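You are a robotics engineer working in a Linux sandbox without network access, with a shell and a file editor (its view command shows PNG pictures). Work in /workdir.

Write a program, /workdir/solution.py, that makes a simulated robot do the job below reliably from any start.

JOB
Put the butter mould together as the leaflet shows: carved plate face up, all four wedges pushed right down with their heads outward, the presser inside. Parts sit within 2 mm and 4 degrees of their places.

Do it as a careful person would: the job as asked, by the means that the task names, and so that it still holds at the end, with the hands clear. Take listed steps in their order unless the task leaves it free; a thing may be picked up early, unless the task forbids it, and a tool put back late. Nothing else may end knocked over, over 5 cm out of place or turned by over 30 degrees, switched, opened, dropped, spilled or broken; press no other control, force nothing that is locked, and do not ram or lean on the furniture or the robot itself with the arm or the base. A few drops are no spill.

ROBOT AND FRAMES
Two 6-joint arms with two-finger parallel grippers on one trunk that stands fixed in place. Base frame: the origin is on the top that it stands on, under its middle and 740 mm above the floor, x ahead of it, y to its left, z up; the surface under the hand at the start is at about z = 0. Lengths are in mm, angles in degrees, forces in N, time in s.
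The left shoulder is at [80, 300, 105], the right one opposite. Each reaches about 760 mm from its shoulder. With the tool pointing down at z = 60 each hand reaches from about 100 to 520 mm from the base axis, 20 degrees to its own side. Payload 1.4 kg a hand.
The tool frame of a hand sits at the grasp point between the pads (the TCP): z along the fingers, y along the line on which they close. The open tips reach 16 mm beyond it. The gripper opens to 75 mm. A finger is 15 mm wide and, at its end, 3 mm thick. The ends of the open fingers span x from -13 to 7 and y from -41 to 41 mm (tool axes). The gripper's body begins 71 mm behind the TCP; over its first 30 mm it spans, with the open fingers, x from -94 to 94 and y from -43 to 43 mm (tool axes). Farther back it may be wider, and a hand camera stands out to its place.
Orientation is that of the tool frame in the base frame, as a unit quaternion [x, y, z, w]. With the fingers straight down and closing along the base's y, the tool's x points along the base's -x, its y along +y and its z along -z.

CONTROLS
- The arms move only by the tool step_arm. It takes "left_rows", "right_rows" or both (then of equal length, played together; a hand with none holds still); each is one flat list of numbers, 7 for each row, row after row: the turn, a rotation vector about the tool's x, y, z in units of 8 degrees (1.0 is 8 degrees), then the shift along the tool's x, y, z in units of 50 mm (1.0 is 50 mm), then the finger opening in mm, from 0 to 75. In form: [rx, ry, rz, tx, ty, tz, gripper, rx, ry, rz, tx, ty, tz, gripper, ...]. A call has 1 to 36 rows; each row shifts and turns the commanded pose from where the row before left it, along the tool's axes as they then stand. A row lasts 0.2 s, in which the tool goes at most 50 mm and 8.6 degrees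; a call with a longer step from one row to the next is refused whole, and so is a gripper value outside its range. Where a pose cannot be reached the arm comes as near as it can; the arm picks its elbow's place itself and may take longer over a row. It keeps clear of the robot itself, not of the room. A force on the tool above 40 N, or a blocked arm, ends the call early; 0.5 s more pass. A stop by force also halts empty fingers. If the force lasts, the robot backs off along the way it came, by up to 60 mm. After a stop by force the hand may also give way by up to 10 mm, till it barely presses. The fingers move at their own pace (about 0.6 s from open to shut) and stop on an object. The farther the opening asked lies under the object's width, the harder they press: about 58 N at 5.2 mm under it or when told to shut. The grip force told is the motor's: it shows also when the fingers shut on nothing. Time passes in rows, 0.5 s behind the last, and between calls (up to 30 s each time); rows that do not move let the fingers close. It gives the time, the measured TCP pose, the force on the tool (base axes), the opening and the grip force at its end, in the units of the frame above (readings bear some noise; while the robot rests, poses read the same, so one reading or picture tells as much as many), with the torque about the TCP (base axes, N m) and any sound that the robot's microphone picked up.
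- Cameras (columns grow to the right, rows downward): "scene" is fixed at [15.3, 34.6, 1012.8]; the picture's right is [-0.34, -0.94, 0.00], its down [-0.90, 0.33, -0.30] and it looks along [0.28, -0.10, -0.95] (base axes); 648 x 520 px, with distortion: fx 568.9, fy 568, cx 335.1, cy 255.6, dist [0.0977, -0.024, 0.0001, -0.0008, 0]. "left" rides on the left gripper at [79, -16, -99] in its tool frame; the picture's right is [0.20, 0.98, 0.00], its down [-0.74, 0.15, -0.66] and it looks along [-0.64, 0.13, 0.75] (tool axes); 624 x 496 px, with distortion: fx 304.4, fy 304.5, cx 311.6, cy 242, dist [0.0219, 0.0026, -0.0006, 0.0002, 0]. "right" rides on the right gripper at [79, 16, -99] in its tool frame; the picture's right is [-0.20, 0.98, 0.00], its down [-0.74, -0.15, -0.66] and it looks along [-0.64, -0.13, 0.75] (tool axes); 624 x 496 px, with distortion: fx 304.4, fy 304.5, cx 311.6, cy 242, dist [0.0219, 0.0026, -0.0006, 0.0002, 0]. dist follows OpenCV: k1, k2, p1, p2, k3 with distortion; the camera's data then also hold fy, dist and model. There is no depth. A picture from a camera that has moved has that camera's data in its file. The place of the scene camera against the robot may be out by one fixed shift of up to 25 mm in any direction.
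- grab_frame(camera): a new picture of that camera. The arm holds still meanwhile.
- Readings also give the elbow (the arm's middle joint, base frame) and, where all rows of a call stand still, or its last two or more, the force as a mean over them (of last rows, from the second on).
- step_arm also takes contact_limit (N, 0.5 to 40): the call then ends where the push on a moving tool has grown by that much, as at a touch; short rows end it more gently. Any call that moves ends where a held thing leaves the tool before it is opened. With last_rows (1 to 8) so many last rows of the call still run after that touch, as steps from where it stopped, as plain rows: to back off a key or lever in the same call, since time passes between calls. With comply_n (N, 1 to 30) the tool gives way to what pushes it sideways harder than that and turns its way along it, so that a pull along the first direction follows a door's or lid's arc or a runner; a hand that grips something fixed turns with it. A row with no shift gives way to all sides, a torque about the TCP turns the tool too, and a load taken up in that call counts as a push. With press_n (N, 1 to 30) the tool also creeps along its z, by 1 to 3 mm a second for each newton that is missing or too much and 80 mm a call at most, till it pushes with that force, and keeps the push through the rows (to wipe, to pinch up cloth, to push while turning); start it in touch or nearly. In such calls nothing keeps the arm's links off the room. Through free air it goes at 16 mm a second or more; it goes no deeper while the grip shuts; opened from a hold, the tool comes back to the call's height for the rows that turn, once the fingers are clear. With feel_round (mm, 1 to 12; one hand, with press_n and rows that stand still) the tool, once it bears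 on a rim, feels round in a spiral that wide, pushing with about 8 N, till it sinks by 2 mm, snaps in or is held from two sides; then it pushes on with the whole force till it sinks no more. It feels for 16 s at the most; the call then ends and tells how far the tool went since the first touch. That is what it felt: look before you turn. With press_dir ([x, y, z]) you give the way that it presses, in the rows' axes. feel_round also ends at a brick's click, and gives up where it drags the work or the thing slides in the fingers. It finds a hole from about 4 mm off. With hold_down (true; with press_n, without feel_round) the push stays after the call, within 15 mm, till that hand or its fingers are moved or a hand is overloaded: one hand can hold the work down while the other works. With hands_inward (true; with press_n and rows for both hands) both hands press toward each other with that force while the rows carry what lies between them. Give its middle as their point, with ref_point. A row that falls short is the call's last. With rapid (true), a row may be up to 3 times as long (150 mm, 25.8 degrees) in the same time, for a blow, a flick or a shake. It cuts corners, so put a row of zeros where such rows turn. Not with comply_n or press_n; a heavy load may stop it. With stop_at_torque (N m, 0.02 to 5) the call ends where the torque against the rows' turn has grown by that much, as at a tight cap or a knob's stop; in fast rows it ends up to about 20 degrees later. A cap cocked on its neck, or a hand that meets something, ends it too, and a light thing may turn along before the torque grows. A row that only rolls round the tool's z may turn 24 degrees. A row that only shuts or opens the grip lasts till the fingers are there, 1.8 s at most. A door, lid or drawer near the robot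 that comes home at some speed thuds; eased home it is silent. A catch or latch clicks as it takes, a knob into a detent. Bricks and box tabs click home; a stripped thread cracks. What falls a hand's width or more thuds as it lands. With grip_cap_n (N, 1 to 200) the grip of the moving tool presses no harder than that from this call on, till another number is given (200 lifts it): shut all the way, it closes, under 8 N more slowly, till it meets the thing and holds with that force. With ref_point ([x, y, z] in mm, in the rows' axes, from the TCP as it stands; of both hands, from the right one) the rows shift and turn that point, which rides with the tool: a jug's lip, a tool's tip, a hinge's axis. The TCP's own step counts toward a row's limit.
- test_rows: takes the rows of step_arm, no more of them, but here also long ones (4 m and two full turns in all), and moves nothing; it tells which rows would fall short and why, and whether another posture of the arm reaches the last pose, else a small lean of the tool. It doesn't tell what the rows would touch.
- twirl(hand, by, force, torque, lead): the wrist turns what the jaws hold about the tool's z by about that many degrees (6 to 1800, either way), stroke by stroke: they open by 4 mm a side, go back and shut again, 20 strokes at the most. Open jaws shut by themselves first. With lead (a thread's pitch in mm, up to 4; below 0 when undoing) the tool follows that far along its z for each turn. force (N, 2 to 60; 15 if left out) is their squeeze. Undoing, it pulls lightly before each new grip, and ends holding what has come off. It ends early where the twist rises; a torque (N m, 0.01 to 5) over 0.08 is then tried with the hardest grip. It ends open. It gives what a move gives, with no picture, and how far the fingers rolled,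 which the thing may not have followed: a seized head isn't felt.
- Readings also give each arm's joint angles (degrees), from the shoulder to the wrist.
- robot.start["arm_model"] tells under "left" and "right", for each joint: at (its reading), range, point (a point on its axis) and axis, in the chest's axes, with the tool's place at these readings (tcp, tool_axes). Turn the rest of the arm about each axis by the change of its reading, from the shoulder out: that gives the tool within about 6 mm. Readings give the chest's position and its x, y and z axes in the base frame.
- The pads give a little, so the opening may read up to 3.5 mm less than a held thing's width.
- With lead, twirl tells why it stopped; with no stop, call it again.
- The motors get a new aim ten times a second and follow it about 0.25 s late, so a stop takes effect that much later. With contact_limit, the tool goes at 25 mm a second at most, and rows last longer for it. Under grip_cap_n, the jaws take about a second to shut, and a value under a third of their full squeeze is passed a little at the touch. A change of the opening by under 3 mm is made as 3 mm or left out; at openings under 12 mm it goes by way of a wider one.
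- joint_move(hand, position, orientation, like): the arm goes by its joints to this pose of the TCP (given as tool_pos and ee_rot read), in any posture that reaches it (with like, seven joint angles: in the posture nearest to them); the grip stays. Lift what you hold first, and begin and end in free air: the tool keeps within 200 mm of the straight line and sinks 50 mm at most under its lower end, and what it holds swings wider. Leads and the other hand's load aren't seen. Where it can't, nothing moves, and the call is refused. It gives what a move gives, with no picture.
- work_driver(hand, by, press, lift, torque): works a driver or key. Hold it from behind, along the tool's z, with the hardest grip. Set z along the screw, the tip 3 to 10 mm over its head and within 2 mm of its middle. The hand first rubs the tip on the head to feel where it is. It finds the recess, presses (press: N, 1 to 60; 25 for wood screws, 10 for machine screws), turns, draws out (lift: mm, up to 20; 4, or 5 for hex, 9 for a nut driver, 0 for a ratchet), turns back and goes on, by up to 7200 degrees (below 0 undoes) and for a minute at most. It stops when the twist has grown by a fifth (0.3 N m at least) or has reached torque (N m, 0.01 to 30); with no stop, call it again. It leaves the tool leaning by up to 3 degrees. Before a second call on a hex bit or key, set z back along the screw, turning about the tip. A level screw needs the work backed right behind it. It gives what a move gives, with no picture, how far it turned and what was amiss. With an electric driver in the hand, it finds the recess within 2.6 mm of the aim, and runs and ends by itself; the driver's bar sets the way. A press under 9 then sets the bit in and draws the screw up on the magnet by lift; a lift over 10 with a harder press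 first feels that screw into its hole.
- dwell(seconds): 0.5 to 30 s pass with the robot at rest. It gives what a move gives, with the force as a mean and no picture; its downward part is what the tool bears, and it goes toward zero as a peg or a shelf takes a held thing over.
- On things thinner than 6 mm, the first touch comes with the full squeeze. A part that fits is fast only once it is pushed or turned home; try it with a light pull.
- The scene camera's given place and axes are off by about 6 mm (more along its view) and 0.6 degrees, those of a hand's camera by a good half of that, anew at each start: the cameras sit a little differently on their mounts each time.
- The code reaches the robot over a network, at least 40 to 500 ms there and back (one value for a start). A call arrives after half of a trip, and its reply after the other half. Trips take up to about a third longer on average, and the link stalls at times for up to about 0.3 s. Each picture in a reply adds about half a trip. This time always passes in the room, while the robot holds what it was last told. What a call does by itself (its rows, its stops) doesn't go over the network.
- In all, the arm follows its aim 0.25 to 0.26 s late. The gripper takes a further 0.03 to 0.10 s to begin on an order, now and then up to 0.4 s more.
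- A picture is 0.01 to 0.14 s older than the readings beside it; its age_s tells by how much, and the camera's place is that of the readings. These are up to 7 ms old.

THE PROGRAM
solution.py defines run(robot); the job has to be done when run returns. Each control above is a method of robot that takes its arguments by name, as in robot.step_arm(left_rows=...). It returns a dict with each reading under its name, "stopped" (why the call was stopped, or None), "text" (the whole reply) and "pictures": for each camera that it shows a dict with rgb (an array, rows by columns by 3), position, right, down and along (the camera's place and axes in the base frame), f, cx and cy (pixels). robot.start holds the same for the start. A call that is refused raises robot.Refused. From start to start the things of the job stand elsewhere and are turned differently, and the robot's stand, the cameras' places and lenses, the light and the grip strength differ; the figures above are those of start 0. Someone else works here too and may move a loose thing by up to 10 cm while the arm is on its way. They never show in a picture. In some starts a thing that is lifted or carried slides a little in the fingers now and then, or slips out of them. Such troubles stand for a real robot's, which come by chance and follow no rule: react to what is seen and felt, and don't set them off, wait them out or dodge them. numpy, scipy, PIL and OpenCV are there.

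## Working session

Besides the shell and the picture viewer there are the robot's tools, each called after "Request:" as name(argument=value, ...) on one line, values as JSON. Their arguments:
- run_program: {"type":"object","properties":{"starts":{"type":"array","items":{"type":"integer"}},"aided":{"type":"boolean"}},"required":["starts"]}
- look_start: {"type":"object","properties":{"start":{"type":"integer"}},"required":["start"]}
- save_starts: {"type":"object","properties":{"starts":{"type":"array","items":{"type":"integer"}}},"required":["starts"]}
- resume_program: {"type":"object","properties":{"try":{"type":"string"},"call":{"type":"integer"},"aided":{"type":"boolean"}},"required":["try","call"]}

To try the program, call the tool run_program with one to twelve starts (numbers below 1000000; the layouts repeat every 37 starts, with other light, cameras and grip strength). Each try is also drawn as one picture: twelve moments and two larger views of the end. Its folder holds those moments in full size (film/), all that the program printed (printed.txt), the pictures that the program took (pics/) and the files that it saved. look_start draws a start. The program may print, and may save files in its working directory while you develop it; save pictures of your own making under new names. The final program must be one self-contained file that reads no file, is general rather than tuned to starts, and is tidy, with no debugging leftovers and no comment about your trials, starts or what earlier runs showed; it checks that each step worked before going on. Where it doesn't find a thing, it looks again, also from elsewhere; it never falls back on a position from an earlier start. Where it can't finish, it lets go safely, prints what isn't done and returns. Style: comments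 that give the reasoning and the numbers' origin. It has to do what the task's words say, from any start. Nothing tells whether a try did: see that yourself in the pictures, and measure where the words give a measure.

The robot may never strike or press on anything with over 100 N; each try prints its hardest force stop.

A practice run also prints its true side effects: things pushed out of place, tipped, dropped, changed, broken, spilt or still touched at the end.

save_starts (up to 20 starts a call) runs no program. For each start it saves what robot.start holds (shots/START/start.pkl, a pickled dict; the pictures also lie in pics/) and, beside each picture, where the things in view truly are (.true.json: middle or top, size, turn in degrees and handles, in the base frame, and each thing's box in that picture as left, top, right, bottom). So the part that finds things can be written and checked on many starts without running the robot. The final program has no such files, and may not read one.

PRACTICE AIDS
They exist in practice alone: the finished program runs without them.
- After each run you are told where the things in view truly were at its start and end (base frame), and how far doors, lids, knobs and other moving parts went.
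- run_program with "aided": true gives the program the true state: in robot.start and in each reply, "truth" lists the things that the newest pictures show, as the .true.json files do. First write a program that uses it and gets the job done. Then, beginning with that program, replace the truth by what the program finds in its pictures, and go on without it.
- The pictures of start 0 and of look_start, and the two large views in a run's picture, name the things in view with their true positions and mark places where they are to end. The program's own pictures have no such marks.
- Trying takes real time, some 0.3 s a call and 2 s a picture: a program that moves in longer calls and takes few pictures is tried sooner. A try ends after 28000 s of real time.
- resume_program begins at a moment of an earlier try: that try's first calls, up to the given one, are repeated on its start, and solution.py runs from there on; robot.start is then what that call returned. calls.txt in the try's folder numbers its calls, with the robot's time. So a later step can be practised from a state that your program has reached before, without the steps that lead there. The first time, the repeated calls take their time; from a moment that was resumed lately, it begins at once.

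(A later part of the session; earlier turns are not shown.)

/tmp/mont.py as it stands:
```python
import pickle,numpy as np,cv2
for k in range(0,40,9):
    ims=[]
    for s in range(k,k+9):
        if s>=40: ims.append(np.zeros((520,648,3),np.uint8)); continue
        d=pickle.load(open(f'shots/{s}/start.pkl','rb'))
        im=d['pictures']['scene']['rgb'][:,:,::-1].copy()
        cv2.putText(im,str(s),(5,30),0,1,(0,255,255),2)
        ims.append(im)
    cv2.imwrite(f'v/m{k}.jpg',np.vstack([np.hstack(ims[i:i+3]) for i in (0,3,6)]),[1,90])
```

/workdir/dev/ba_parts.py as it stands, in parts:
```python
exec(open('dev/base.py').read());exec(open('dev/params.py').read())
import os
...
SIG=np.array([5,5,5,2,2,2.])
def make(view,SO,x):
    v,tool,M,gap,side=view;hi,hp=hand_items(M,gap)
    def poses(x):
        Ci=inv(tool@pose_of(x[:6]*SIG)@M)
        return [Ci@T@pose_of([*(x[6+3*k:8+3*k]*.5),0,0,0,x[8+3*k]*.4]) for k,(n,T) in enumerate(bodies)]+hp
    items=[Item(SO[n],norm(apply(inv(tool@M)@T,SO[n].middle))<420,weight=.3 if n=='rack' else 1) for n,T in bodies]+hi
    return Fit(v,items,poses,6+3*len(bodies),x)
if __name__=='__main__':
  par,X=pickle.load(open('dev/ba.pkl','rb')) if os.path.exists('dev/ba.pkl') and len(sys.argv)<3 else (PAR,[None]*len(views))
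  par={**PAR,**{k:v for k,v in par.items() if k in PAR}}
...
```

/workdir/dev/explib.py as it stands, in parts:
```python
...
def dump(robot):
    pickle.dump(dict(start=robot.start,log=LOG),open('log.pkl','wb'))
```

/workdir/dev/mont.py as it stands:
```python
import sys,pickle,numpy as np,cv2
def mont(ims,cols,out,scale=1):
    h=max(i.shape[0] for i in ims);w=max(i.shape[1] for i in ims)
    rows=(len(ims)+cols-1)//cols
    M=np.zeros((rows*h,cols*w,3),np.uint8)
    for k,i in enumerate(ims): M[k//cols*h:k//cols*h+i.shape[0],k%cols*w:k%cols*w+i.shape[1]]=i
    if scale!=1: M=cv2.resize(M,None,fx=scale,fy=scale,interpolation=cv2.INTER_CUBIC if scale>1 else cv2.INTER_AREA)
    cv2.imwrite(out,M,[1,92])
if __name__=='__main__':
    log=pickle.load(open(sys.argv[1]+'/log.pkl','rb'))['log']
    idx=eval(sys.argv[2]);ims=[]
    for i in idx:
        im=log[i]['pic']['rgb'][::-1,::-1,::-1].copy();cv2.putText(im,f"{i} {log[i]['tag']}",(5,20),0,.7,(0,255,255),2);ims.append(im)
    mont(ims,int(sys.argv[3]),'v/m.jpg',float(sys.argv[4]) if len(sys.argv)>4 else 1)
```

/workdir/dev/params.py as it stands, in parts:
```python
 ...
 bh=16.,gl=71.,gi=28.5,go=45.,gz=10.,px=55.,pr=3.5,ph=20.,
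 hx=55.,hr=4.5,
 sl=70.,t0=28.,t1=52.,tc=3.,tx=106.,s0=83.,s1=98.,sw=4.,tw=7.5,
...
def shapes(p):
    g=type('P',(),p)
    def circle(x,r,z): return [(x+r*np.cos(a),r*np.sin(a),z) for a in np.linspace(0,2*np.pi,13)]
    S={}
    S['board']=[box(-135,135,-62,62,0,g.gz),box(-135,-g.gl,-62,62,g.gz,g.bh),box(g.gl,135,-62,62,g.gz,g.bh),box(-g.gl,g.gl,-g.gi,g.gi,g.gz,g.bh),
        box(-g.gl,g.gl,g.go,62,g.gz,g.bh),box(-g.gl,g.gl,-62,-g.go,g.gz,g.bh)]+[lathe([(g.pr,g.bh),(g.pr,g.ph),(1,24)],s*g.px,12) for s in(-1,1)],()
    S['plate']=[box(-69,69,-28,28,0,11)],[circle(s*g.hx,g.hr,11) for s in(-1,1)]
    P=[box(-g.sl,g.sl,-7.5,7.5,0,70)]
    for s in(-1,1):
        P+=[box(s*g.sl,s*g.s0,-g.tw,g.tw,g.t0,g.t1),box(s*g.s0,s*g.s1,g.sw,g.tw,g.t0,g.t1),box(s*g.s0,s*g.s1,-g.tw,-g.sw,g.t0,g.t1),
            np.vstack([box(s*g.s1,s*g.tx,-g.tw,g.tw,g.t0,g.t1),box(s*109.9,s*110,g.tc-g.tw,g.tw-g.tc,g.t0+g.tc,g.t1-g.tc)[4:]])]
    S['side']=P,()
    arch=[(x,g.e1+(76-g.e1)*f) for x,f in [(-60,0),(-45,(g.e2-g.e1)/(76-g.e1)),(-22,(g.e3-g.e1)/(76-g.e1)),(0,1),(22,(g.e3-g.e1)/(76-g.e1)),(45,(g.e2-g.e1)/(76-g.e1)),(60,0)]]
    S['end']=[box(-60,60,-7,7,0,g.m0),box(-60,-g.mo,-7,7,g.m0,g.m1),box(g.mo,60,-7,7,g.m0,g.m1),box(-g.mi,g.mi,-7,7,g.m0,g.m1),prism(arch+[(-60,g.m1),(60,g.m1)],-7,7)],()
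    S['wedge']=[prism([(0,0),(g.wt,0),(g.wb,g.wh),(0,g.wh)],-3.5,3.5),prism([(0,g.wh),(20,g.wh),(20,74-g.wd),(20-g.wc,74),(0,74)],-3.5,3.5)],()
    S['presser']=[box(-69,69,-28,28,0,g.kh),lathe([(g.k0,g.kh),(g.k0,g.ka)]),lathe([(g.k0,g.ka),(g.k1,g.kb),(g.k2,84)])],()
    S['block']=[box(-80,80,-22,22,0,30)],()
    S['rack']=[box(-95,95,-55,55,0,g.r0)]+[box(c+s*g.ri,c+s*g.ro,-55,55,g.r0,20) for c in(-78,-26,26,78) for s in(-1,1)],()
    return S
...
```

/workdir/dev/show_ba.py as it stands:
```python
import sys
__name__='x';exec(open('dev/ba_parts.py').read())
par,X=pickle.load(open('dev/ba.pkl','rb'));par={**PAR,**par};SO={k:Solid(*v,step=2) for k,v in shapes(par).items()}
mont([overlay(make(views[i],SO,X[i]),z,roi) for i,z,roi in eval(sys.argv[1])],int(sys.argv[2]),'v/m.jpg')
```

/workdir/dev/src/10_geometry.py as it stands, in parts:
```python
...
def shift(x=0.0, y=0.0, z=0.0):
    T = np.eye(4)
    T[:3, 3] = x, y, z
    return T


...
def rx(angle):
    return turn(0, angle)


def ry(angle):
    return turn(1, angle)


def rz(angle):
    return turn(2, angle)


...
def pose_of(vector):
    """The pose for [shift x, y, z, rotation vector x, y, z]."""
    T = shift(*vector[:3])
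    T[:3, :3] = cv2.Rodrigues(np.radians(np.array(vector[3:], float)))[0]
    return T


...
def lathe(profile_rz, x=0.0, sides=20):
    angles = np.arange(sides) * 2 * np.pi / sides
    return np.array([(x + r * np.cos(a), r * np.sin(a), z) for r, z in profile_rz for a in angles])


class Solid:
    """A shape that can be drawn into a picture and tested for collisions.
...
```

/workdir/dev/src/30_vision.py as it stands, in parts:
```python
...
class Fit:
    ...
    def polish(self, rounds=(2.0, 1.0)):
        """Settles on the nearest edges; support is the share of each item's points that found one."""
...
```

View /workdir/v/m.jpg

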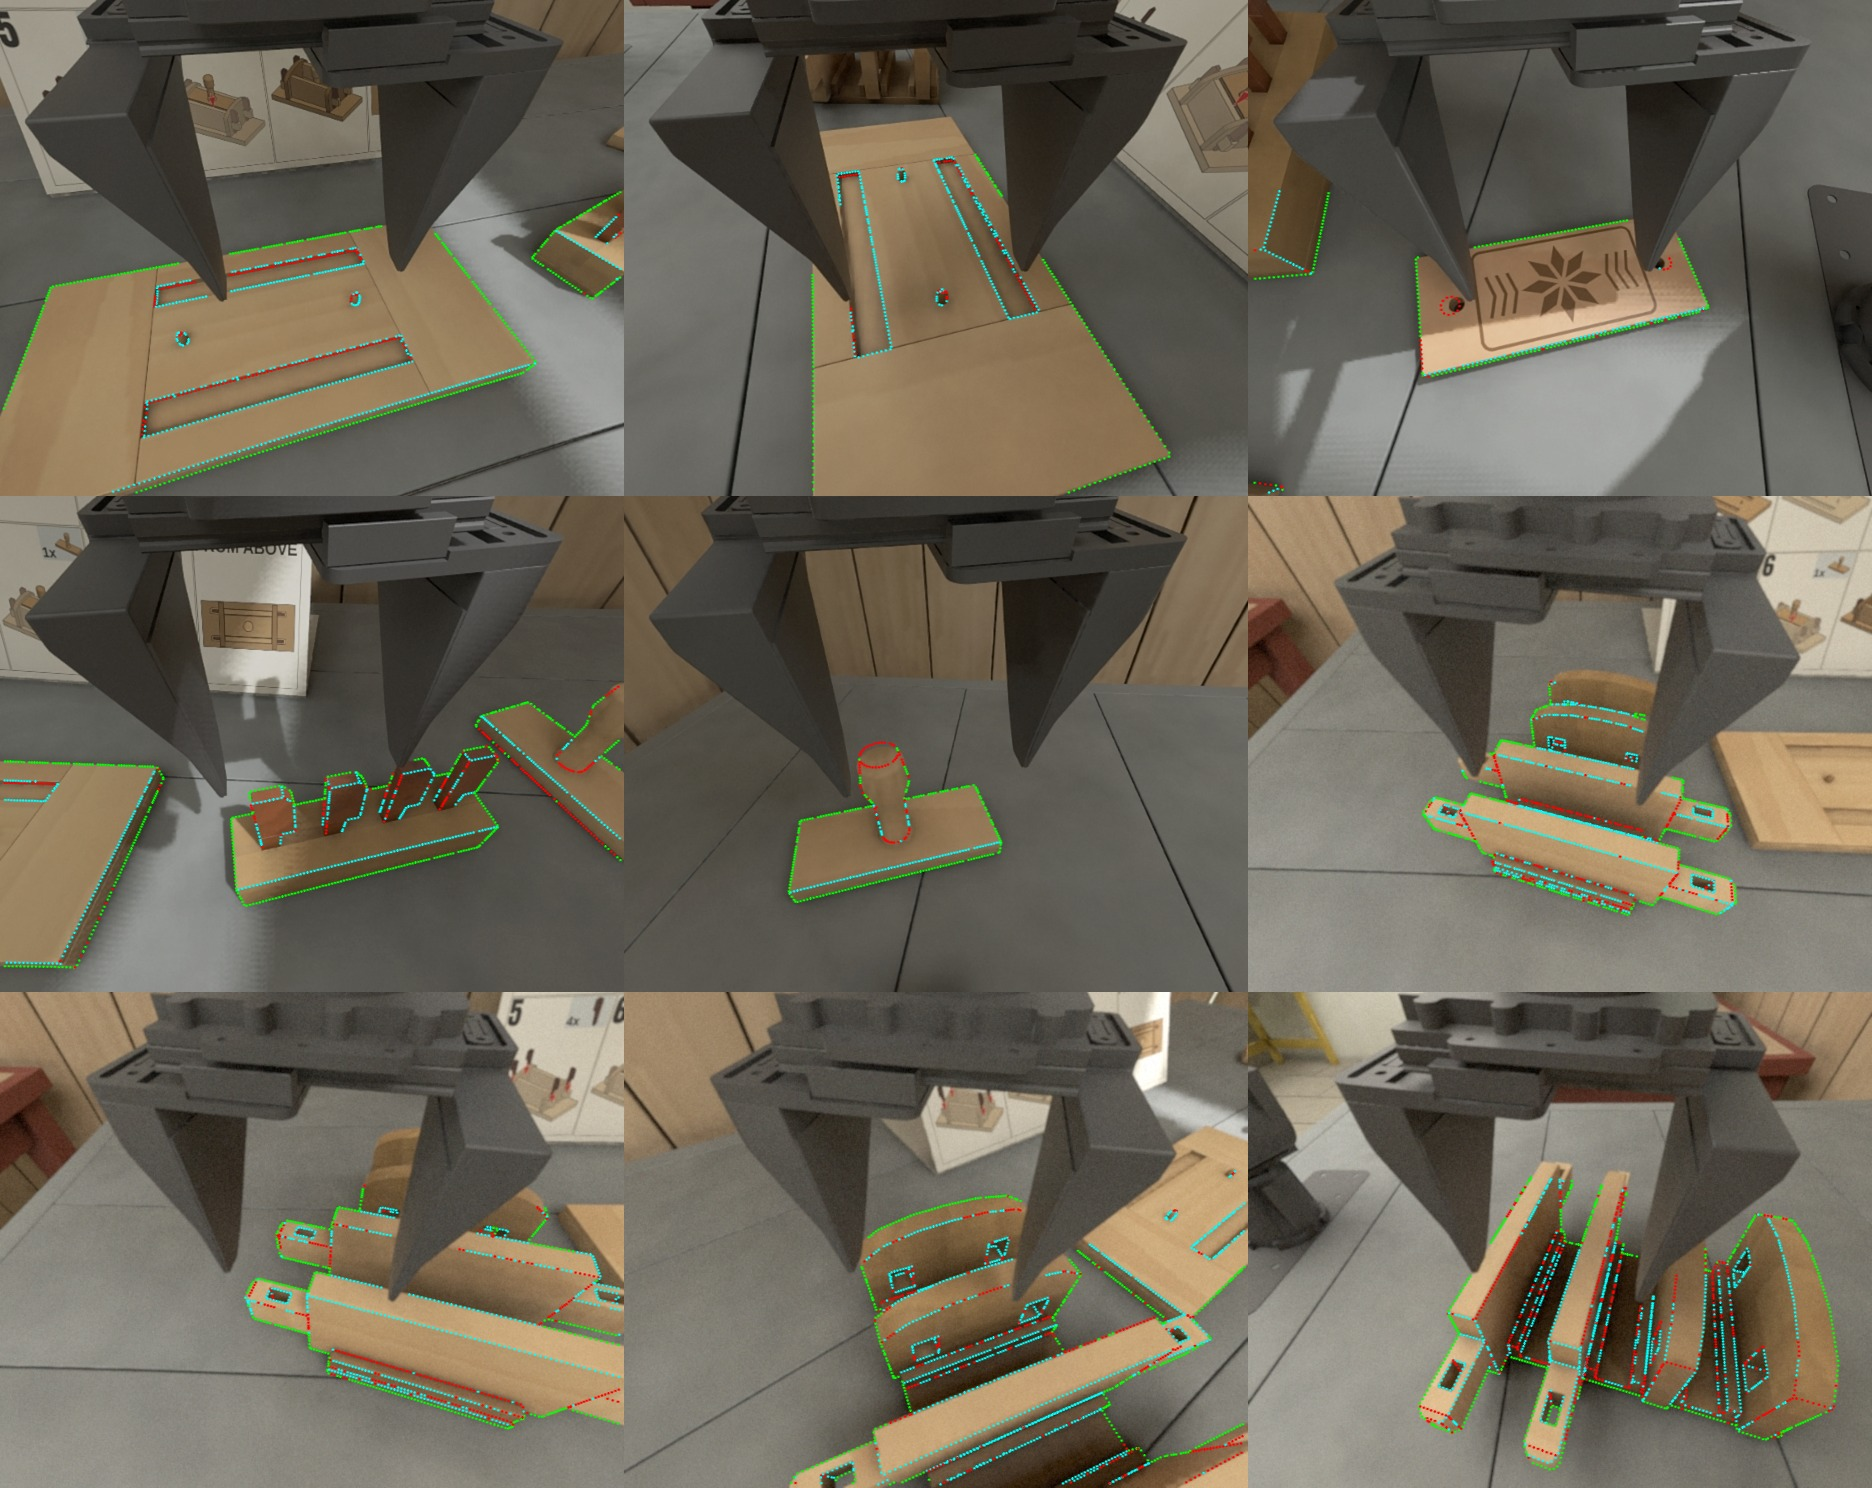

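```bash
cd /workdir; python3 - <<'E'
s=open('dev/params.py').read()
s=s.replace("hx=55.,hr=4.5,","hx=52.,hr=4.,k3=13.,kc=74.,kf=11.,kd=18.,pt=1.,")
s=s.replace("lathe([(g.k0,g.kh),(g.k0,g.ka)]),lathe([(g.k0,g.ka),(g.k1,g.kb),(g.k2,84)])]","lathe([(g.kf,g.kh),(g.k0,g.kd)]),lathe([(g.k0,g.kd),(g.k0,g.ka)]),lathe([(g.k0,g.ka),(g.k1,g.kb),(g.k3,g.kc+6),(g.k2,84)])]")
s=s.replace("(1,24)","(g.pt,24)")
open('dev/params.py','w').write(s)
import pickle
par,X=pickle.load(open('dev/ba.pkl','rb'));par.update(hx=52,hr=4,gz=10,pr=3.3,ph=19.5,k2=11,k3=14,kf=12.,kd=18)
pickle.dump((par,X),open('dev/ba.pkl','wb'))
E
python3 dev/ba_parts.py "[1.5,1.2,1.2,1,1]"; python3 dev/show_ba.py "[(2,4,(440,50,600,170)),(2,4,(440,110,600,230)),(8,4,(200,30,360,150)),(14,4,(290,140,450,260)),(15,4,(520,110,624,230)),(24,4,(300,10,460,130)),(22,4,(280,120,440,240)),(24,4,(20,40,180,160)),(30,4,(460,20,624,170))]" 3
```

```text
0 0.5064157334069991
1 0.4588072017807443
2 0.45313499724871625
3 0.430900049618969
4 0.4299803567691553
bh=15.0(0.1) gl=70.7(0.1) gi=28.4(0.1) go=44.7(0.1) gz=10.5(0.2) px=52.1(0.2) pr=2.8(0.2) ph=20.6(1.1) k3=14.0(0.2) kc=72.2(0.4) kf=13.2(0.3) kd=18.6(2.2) pt=1.3(0.2) sl=70.0(0.1) t0=23.6(0.2) t1=47.8(0.1) tc=2.5(0.2) tx=106.7(0.2) s0=83.7(0.2) s1=97.0(0.2) sw=3.7(0.1) tw=7.7(0.1) e1=59.7(0.3) m0=16.8(0.4) m1=42.4(0.3) mi=28.4(0.2) mo=44.6(0.2) e2=70.1(0.3) e3=75.2(0.3) wh=37.8(0.3) wb=11.8(0.4) wt=7.3(1.3) wc=4.7(0.2) wd=6.3(0.3) kh=12.5(0.2) k0=10.0(0.2) k1=14.2(0.3) ka=47.9(1.5) kb=57.2(1.3) k2=8.1(0.5) r0=7.7(0.3) ri=8.7(0.1) ro=15.1(0.1)
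```

View /workdir/v/m.jpg

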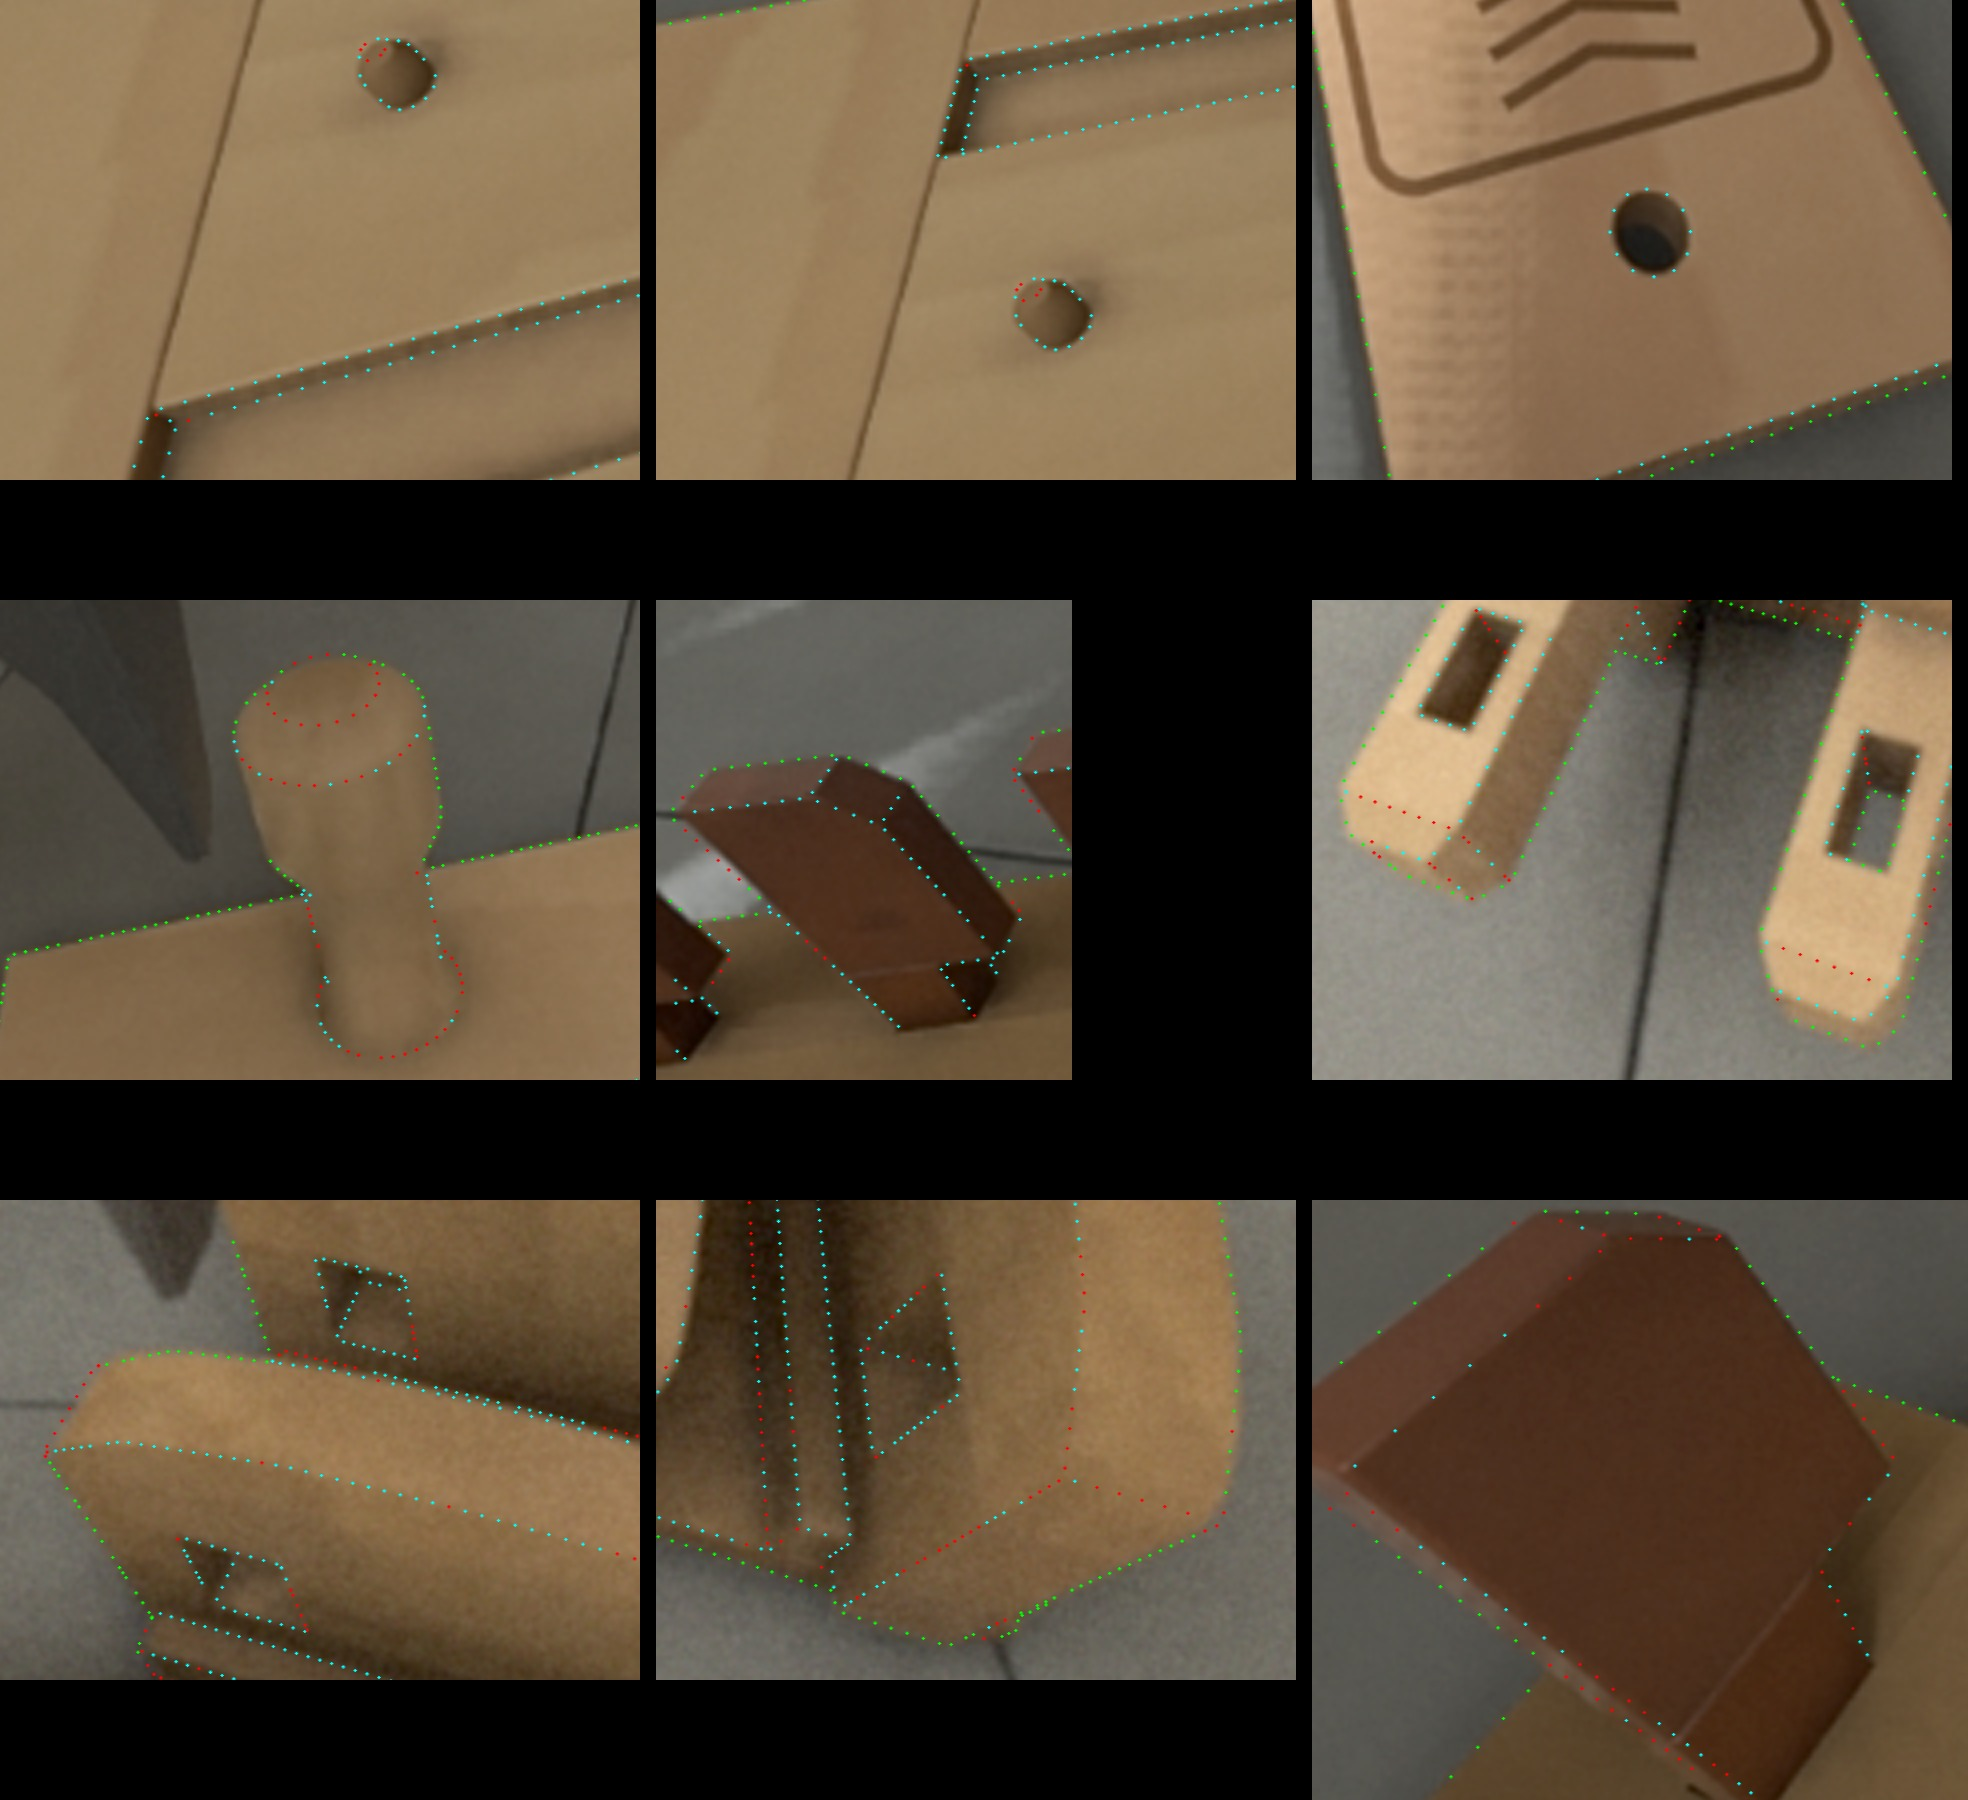

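```bash
cd /workdir; cat > dev/src/20_kinematics.py <<'E'

# ---------------------------------------------------------------------------
# The arms' kinematics (lengths as robot.start["arm_model"] gives them)
# ---------------------------------------------------------------------------

DOWN = np.diag([-1.0, 1.0, -1.0, 1.0])  # the tool with its fingers straight down
UPPER_ARM, FOREARM, WRIST = 264.0, (245.0, 0.0, 60.0), 74.0
WRIST_TO_TCP = (-44.0, 0.0, -166.25)
# Base turn, shoulder, elbow, wrist pitch, wrist swing, roll.
LOWEST = np.array([-148.0, -88.0, 2.0, -88.0, -88.0, -118.0])
HIGHEST = np.array([148.0, 118.0, 175.0, 88.0, 88.0, 118.0])
SIGN = {"left": 1, "right": -1}


def foot_of(side):
    return np.array([60.0, 300.0 * SIGN[side], 105.0])


def links(side, q):
    """The frames of shoulder, elbow, wrist pitch, wrist and tool."""
    shoulder = shift(*foot_of(side)) @ rz(q[0]) @ shift(20) @ ry(q[1])
    elbow = shoulder @ shift(0, 0, UPPER_ARM) @ ry(q[2] - 90)
    pitch = elbow @ shift(*FOREARM) @ ry(q[3] - 90)
    wrist = pitch @ shift(0, 0, -WRIST) @ rx(q[4]) @ rz(q[5])
    return shoulder, elbow, pitch, wrist, wrist @ shift(*WRIST_TO_TCP) @ DOWN


def forward(side, q):
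    return links(side, q)[-1]


def inverse(side, tools):
    """Joint angles for one or many tool poses, and how far (degrees) they stay from any limit."""
    axes = tools[..., :3, :3] @ DOWN[:3, :3]
    x, y, z = np.moveaxis(tools[..., :3, 3] - axes @ WRIST_TO_TCP - foot_of(side), -1, 0)
    base = np.arctan2(y, x)
    c, s = np.cos(base)[..., None], np.sin(base)[..., None]
    ahead, across = c * axes[..., 0, :] + s * axes[..., 1, :], c * axes[..., 1, :] - s * axes[..., 0, :]
    pitch = np.arctan2(ahead[..., 2], axes[..., 2, 2])
    swing, roll = np.arcsin(np.clip(-across[..., 2], -1, 1)), np.arctan2(across[..., 0], across[..., 1])
    out, up = np.hypot(x, y) - 20 + WRIST * np.sin(pitch), z + WRIST * np.cos(pitch)
    span, forearm = np.hypot(out, up), np.hypot(FOREARM[0], FOREARM[2])
    bend = np.arccos(np.clip((span ** 2 - UPPER_ARM ** 2 - forearm ** 2) / (2 * UPPER_ARM * forearm), -1, 1))
    shoulder = np.arctan2(out, up) - np.arctan2(forearm * np.sin(bend), UPPER_ARM + forearm * np.cos(bend))
    elbow = bend + np.arctan2(FOREARM[2], FOREARM[0])
    q = np.degrees(np.stack([base, shoulder, elbow, pitch + np.pi - shoulder - elbow, swing, roll], -1))
    # Toward the stretched arm, 3 mm of reach count as a degree.
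    room = np.minimum(np.minimum(q - LOWEST, HIGHEST - q).min(-1), (UPPER_ARM + forearm - 2 - span) / 3)
    return q, room
E
echo "exec(open('/workdir/dev/src/20_kinematics.py').read())" >> dev/base.py
cat > /tmp/t.py <<'E'
import sys
__name__='x';exec(open('dev/ba_parts.py').read())
par,X=pickle.load(open('dev/ba.pkl','rb'));SO={k:Solid(*v,step=2) for k,v in shapes(par).items()}
for vw,x in zip(views,X):
    v,tool,M,gap,side=vw;f=make(vw,SO,x).polish((1,))
    q,_=inverse(side,tool);T=tool@pose_of(x[:6]*SIG);q2,_=inverse(side,T)
    print(side[0],q.round(0),'dq',(q2-q).round(1),'dp',(T[:3,3]-tool[:3,3]).round(1),Rotation.from_matrix(T[:3,:3]@tool[:3,:3].T).as_rotvec(degrees=True).round(1),int(f.count@f.support))
E
python3 /tmp/t.py
```

```text
r [ 10.  22.  83.  85.  47. -30.] dq [ 0.4 -1.2  1.3 -1.3 -1.5 -3.1] dp [-1.9  0.8 -2.1] [-2.   0.6 -1.4] 475
r [ 31.  35.  66.  79.   0. -31.] dq [ 0.4 -1.4  2.2 -1.6 -1.2 -2.7] dp [-1.1  0.4 -0.9] [-0.6 -1.3 -2.3] 974
r [ 28.  36.  73.  71.   0. -28.] dq [ 0.6 -1.2  1.9 -1.5 -1.3 -2.8] dp [-1.5  1.4 -0.8] [-0.7 -1.3 -2.2] 825
r [35. 32. 80. 68.  0. 55.] dq [ 0.3 -0.7  1.3 -0.9 -0.9 -2.4] dp [-2.5 -1.6 -0.5] [-0.6 -0.8 -2.1] 451
r [ 42.  47.  59.  84. -11.  47.] dq [ 0.2 -1.1  2.  -1.7 -0.7 -2.3] dp [-1.7 -0.2 -0.7] [ 0.1 -1.6 -1.9] 418
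r [27. 24. 79. 77. -0.  3.] dq [ 0.6 -0.8  1.1 -0.8 -1.2 -2.8] dp [-2.2  1.2  0.1] [-0.8 -1.  -2.2] 923
r [ -9. -12. 119.  74.  -0. -51.] dq [ 0.6 -0.9  0.4 -0.3 -1.4 -3.3] dp [ 0.9 -0.8  0.1] [-1.5 -0.6 -2.7] 567
r [-21.   2. 128.  64.  14. -44.] dq [ 0.  -0.9  0.6 -0.9 -1.2 -2.9] dp [ 1.6 -2.3 -1.8] [-1.9  0.1 -2.5] 303
r [  5.  -8. 130.  58.   0.  17.] dq [-0.3 -1.   0.6 -0.3 -0.4 -2.5] dp [-1.3 -0.4  0.6] [-0.4 -0.8 -2.8] 316
r [  4.  -9. 112.  77.   0.  13.] dq [ 0.2 -1.2  0.6 -0.5 -0.9 -3. ] dp [-1.7  0.2  0.9] [-0.8 -1.1 -2.8] 720
r [-1. 24. 78. 77. -0. 18.] dq [ 0.1 -0.4  0.3 -0.5 -0.4 -2.4] dp [0.2 1.1 0.6] [-0.4 -0.5 -2.3] 908
r [-11.  20.  86.  74.  -0. -61.] dq [-0.  -0.7  1.  -1.1 -0.8 -2.1] dp [ 1.4 -1.9 -1. ] [-1.  -0.7 -2.1] 555
r [  2.  13.  95.  73.  -0. 104.] dq [-0.  -0.3  0.2 -0.  -0.7 -2.6] dp [-2.6 -2.9  1.5] [-0.7 -0.2 -2.6] 678
r [ -8.  24.  80.  76.  -0. -22.] dq [ 0.3 -0.2  0.2 -0.3 -0.9 -2.6] dp [1.4 0.7 0.1] [-0.9 -0.2 -2.3] 585
r [-28.  36.  57.  78.  -6. -37.] dq [-0.2 -0.3  0.6 -0.7 -0.1 -1.8] dp [ 1.1 -1.1 -0.7] [-0.1 -0.5 -1.9] 297
r [-28.  39.  53.  81.   8.  51.] dq [-0.   0.6 -0.8  0.6 -0.4 -2.3] dp [-1.1  0.4 -0.7] [ 0.2  0.7 -2.4] 581
l [-16.   5.  93.  81.  -0.   2.] dq [ 0.6  1.6 -1.8  2.1  1.2  4.5] dp [0.1 2.9 1.5] [1.6 1.5 5.1] 902
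l [-16.   3. 106.  71.  -0.   2.] dq [ 0.4  1.3 -1.4  2.   1.1  4.3] dp [-1.1  1.9  1.6] [1.6 1.4 4.7] 803
l [ -2.   6. 102.  71.  -0. -12.] dq [ 0.2  1.7 -2.   2.   0.9  4.7] dp [0.2 0.2 1.8] [1.1 1.6 4.9] 752
l [-18.  -1. 114.  68.  15. -85.] dq [ 1.   0.9 -1.2  1.5  0.7  4.1] dp [-3.1  7.   2.3] [ 0.9 -0.   4.9] 576
l [-16.  20.  84.  76.   0. -87.] dq [ 0.   0.5 -1.1  1.3  1.3  4.8] dp [-3.6  4.8  2.6] [1.5 0.3 4.9] 1092
l [-15.  29.  71.  79.  -0. -35.] dq [ 0.   1.7 -2.7  2.6  1.2  4.7] dp [-2.2  1.   1.6] [1.6 1.3 4.7] 1172
l [-15.  34.  65.  82.  -0.   1.] dq [ 0.2  1.4 -2.2  2.1  1.5  4.9] dp [0.3 1.5 1. ] [1.8 0.8 5.1] 925
l [-13.  24.  79.  77.   0.  89.] dq [ 0.2  1.8 -2.5  2.6  1.1  4.6] dp [ 4.3  3.8 -0.8] [1.6 1.4 4.8] 1039
l [-17.   5. 103.  72.   0.  93.] dq [ 0.9  1.1 -1.2  1.8  0.9  4.1] dp [ 3.9  6.8 -0.6] [1.4 1.3 5. ] 1135
l [-46. -20. 111.  48.  -6. -73.] dq [ 1.4  0.6 -1.1  2.9 -0.   4.3] dp [-1.5 11.3 -4.9] [0.1 3.9 4.6] 347
r [-10.   9. 109.  62.  -0.  27.] dq [ 0.1 -0.2  0.1 -0.2 -0.6 -2.5] dp [-0.7  0.3  0.6] [-0.6 -0.2 -2.5] 500
r [-13.   3. 115.  49.   7.  29.] dq [-0.2 -0.5  0.6 -0.5 -0.2 -2.1] dp [-1.6  0.1 -0.1] [ 0.2 -0.2 -2.3] 700
r [-12.   3. 100.  76.   0.  28.] dq [-0.3 -0.4  0.2 -0.2 -0.4 -2.3] dp [-1.4 -0.4  0.8] [-0.4 -0.3 -2.6] 878
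r [-27.  24.  74.  73.  -2. -13.] dq [-0.1  0.3 -0.7  0.6 -0.1 -2.1] dp [0.8 0.2 1.3] [ 0.3 -0.1 -2.2] 414
r [-29.  29.  81.  60.  -2. -11.] dq [ 0.   0.2 -0.2  0.1 -0.3 -2.4] dp [ 1.   0.5 -0.6] [ 0.1 -0.  -2.4] 332
r [-27.  25.  72.  73.  -2. -13.] dq [-0.4  0.3 -0.5  0.6 -0.1 -2.1] dp [-0.9 -1.3  0.6] [ 0.3  0.1 -2.5] 388
l [-13. -13. 113.  80.  -0.  -0.] dq [ 1.2  1.3 -1.1  1.5  0.9  3.5] dp [-0.3  3.7  1.7] [1.3 1.5 4.7] 366
l [-14.  -9. 130.  59.   0.   0.] dq [ 2.1  0.4  0.   0.2 -2.   0.1] dp [-1.1  0.9 -1.1] [-1.8  1.1  2.2] 155
l [  5. -17. 136.  51.  -3. -19.] dq [ 1.5  1.8 -0.5 -0.3 -0.5  2. ] dp [ 1.3  2.2 -3. ] [-0.9  1.   3.4] 161
l [-34.  -9. 130.  50.   3.  20.] dq [ 1.2 -0.3 -0.2  1.9  0.3  3.2] dp [-2.9  5.7  1.9] [0.6 1.1 4.3] 323
l [-14. -13. 113.  81.   0.  -0.] dq [ 1.2  1.4 -1.   1.2  0.9  3.3] dp [0.8 3.5 1.2] [1.3 1.2 4.5] 354
l [  10.    9.   91.   79.    0. -114.] dq [-0.2  1.2 -1.8  1.9  1.   4.9] dp [-4.   2.2  2.1] [0.8 1.4 4.6] 435
l [   7.   11.  109.   60.    0. -111.] dq [ 0.1  0.5 -1.   1.2  0.4  1.2] dp [-1.4  2.2  1.8] [0.3 0.7 1.3] 78
l [  -3.   26.   89.   64.    0. -107.] dq [ 0.   1.1 -1.9  2.2  1.6  4.5] dp [-3.4  5.8  2.2] [1.7 1.2 4.5] 355
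l [  -7.   24.   78.   76.    9. -103.] dq [ 0.1  1.1 -2.   2.1  1.2  4.7] dp [-3.7  5.3  3.1] [1.2 0.3 4.8] 534
l [-14. -12. 114.  53. -50. -59.] dq [ 1.   1.5 -1.4  3.1  0.8  3.8] dp [-3.2  6.8 -3.5] [1.2 6.  3.6] 546
```

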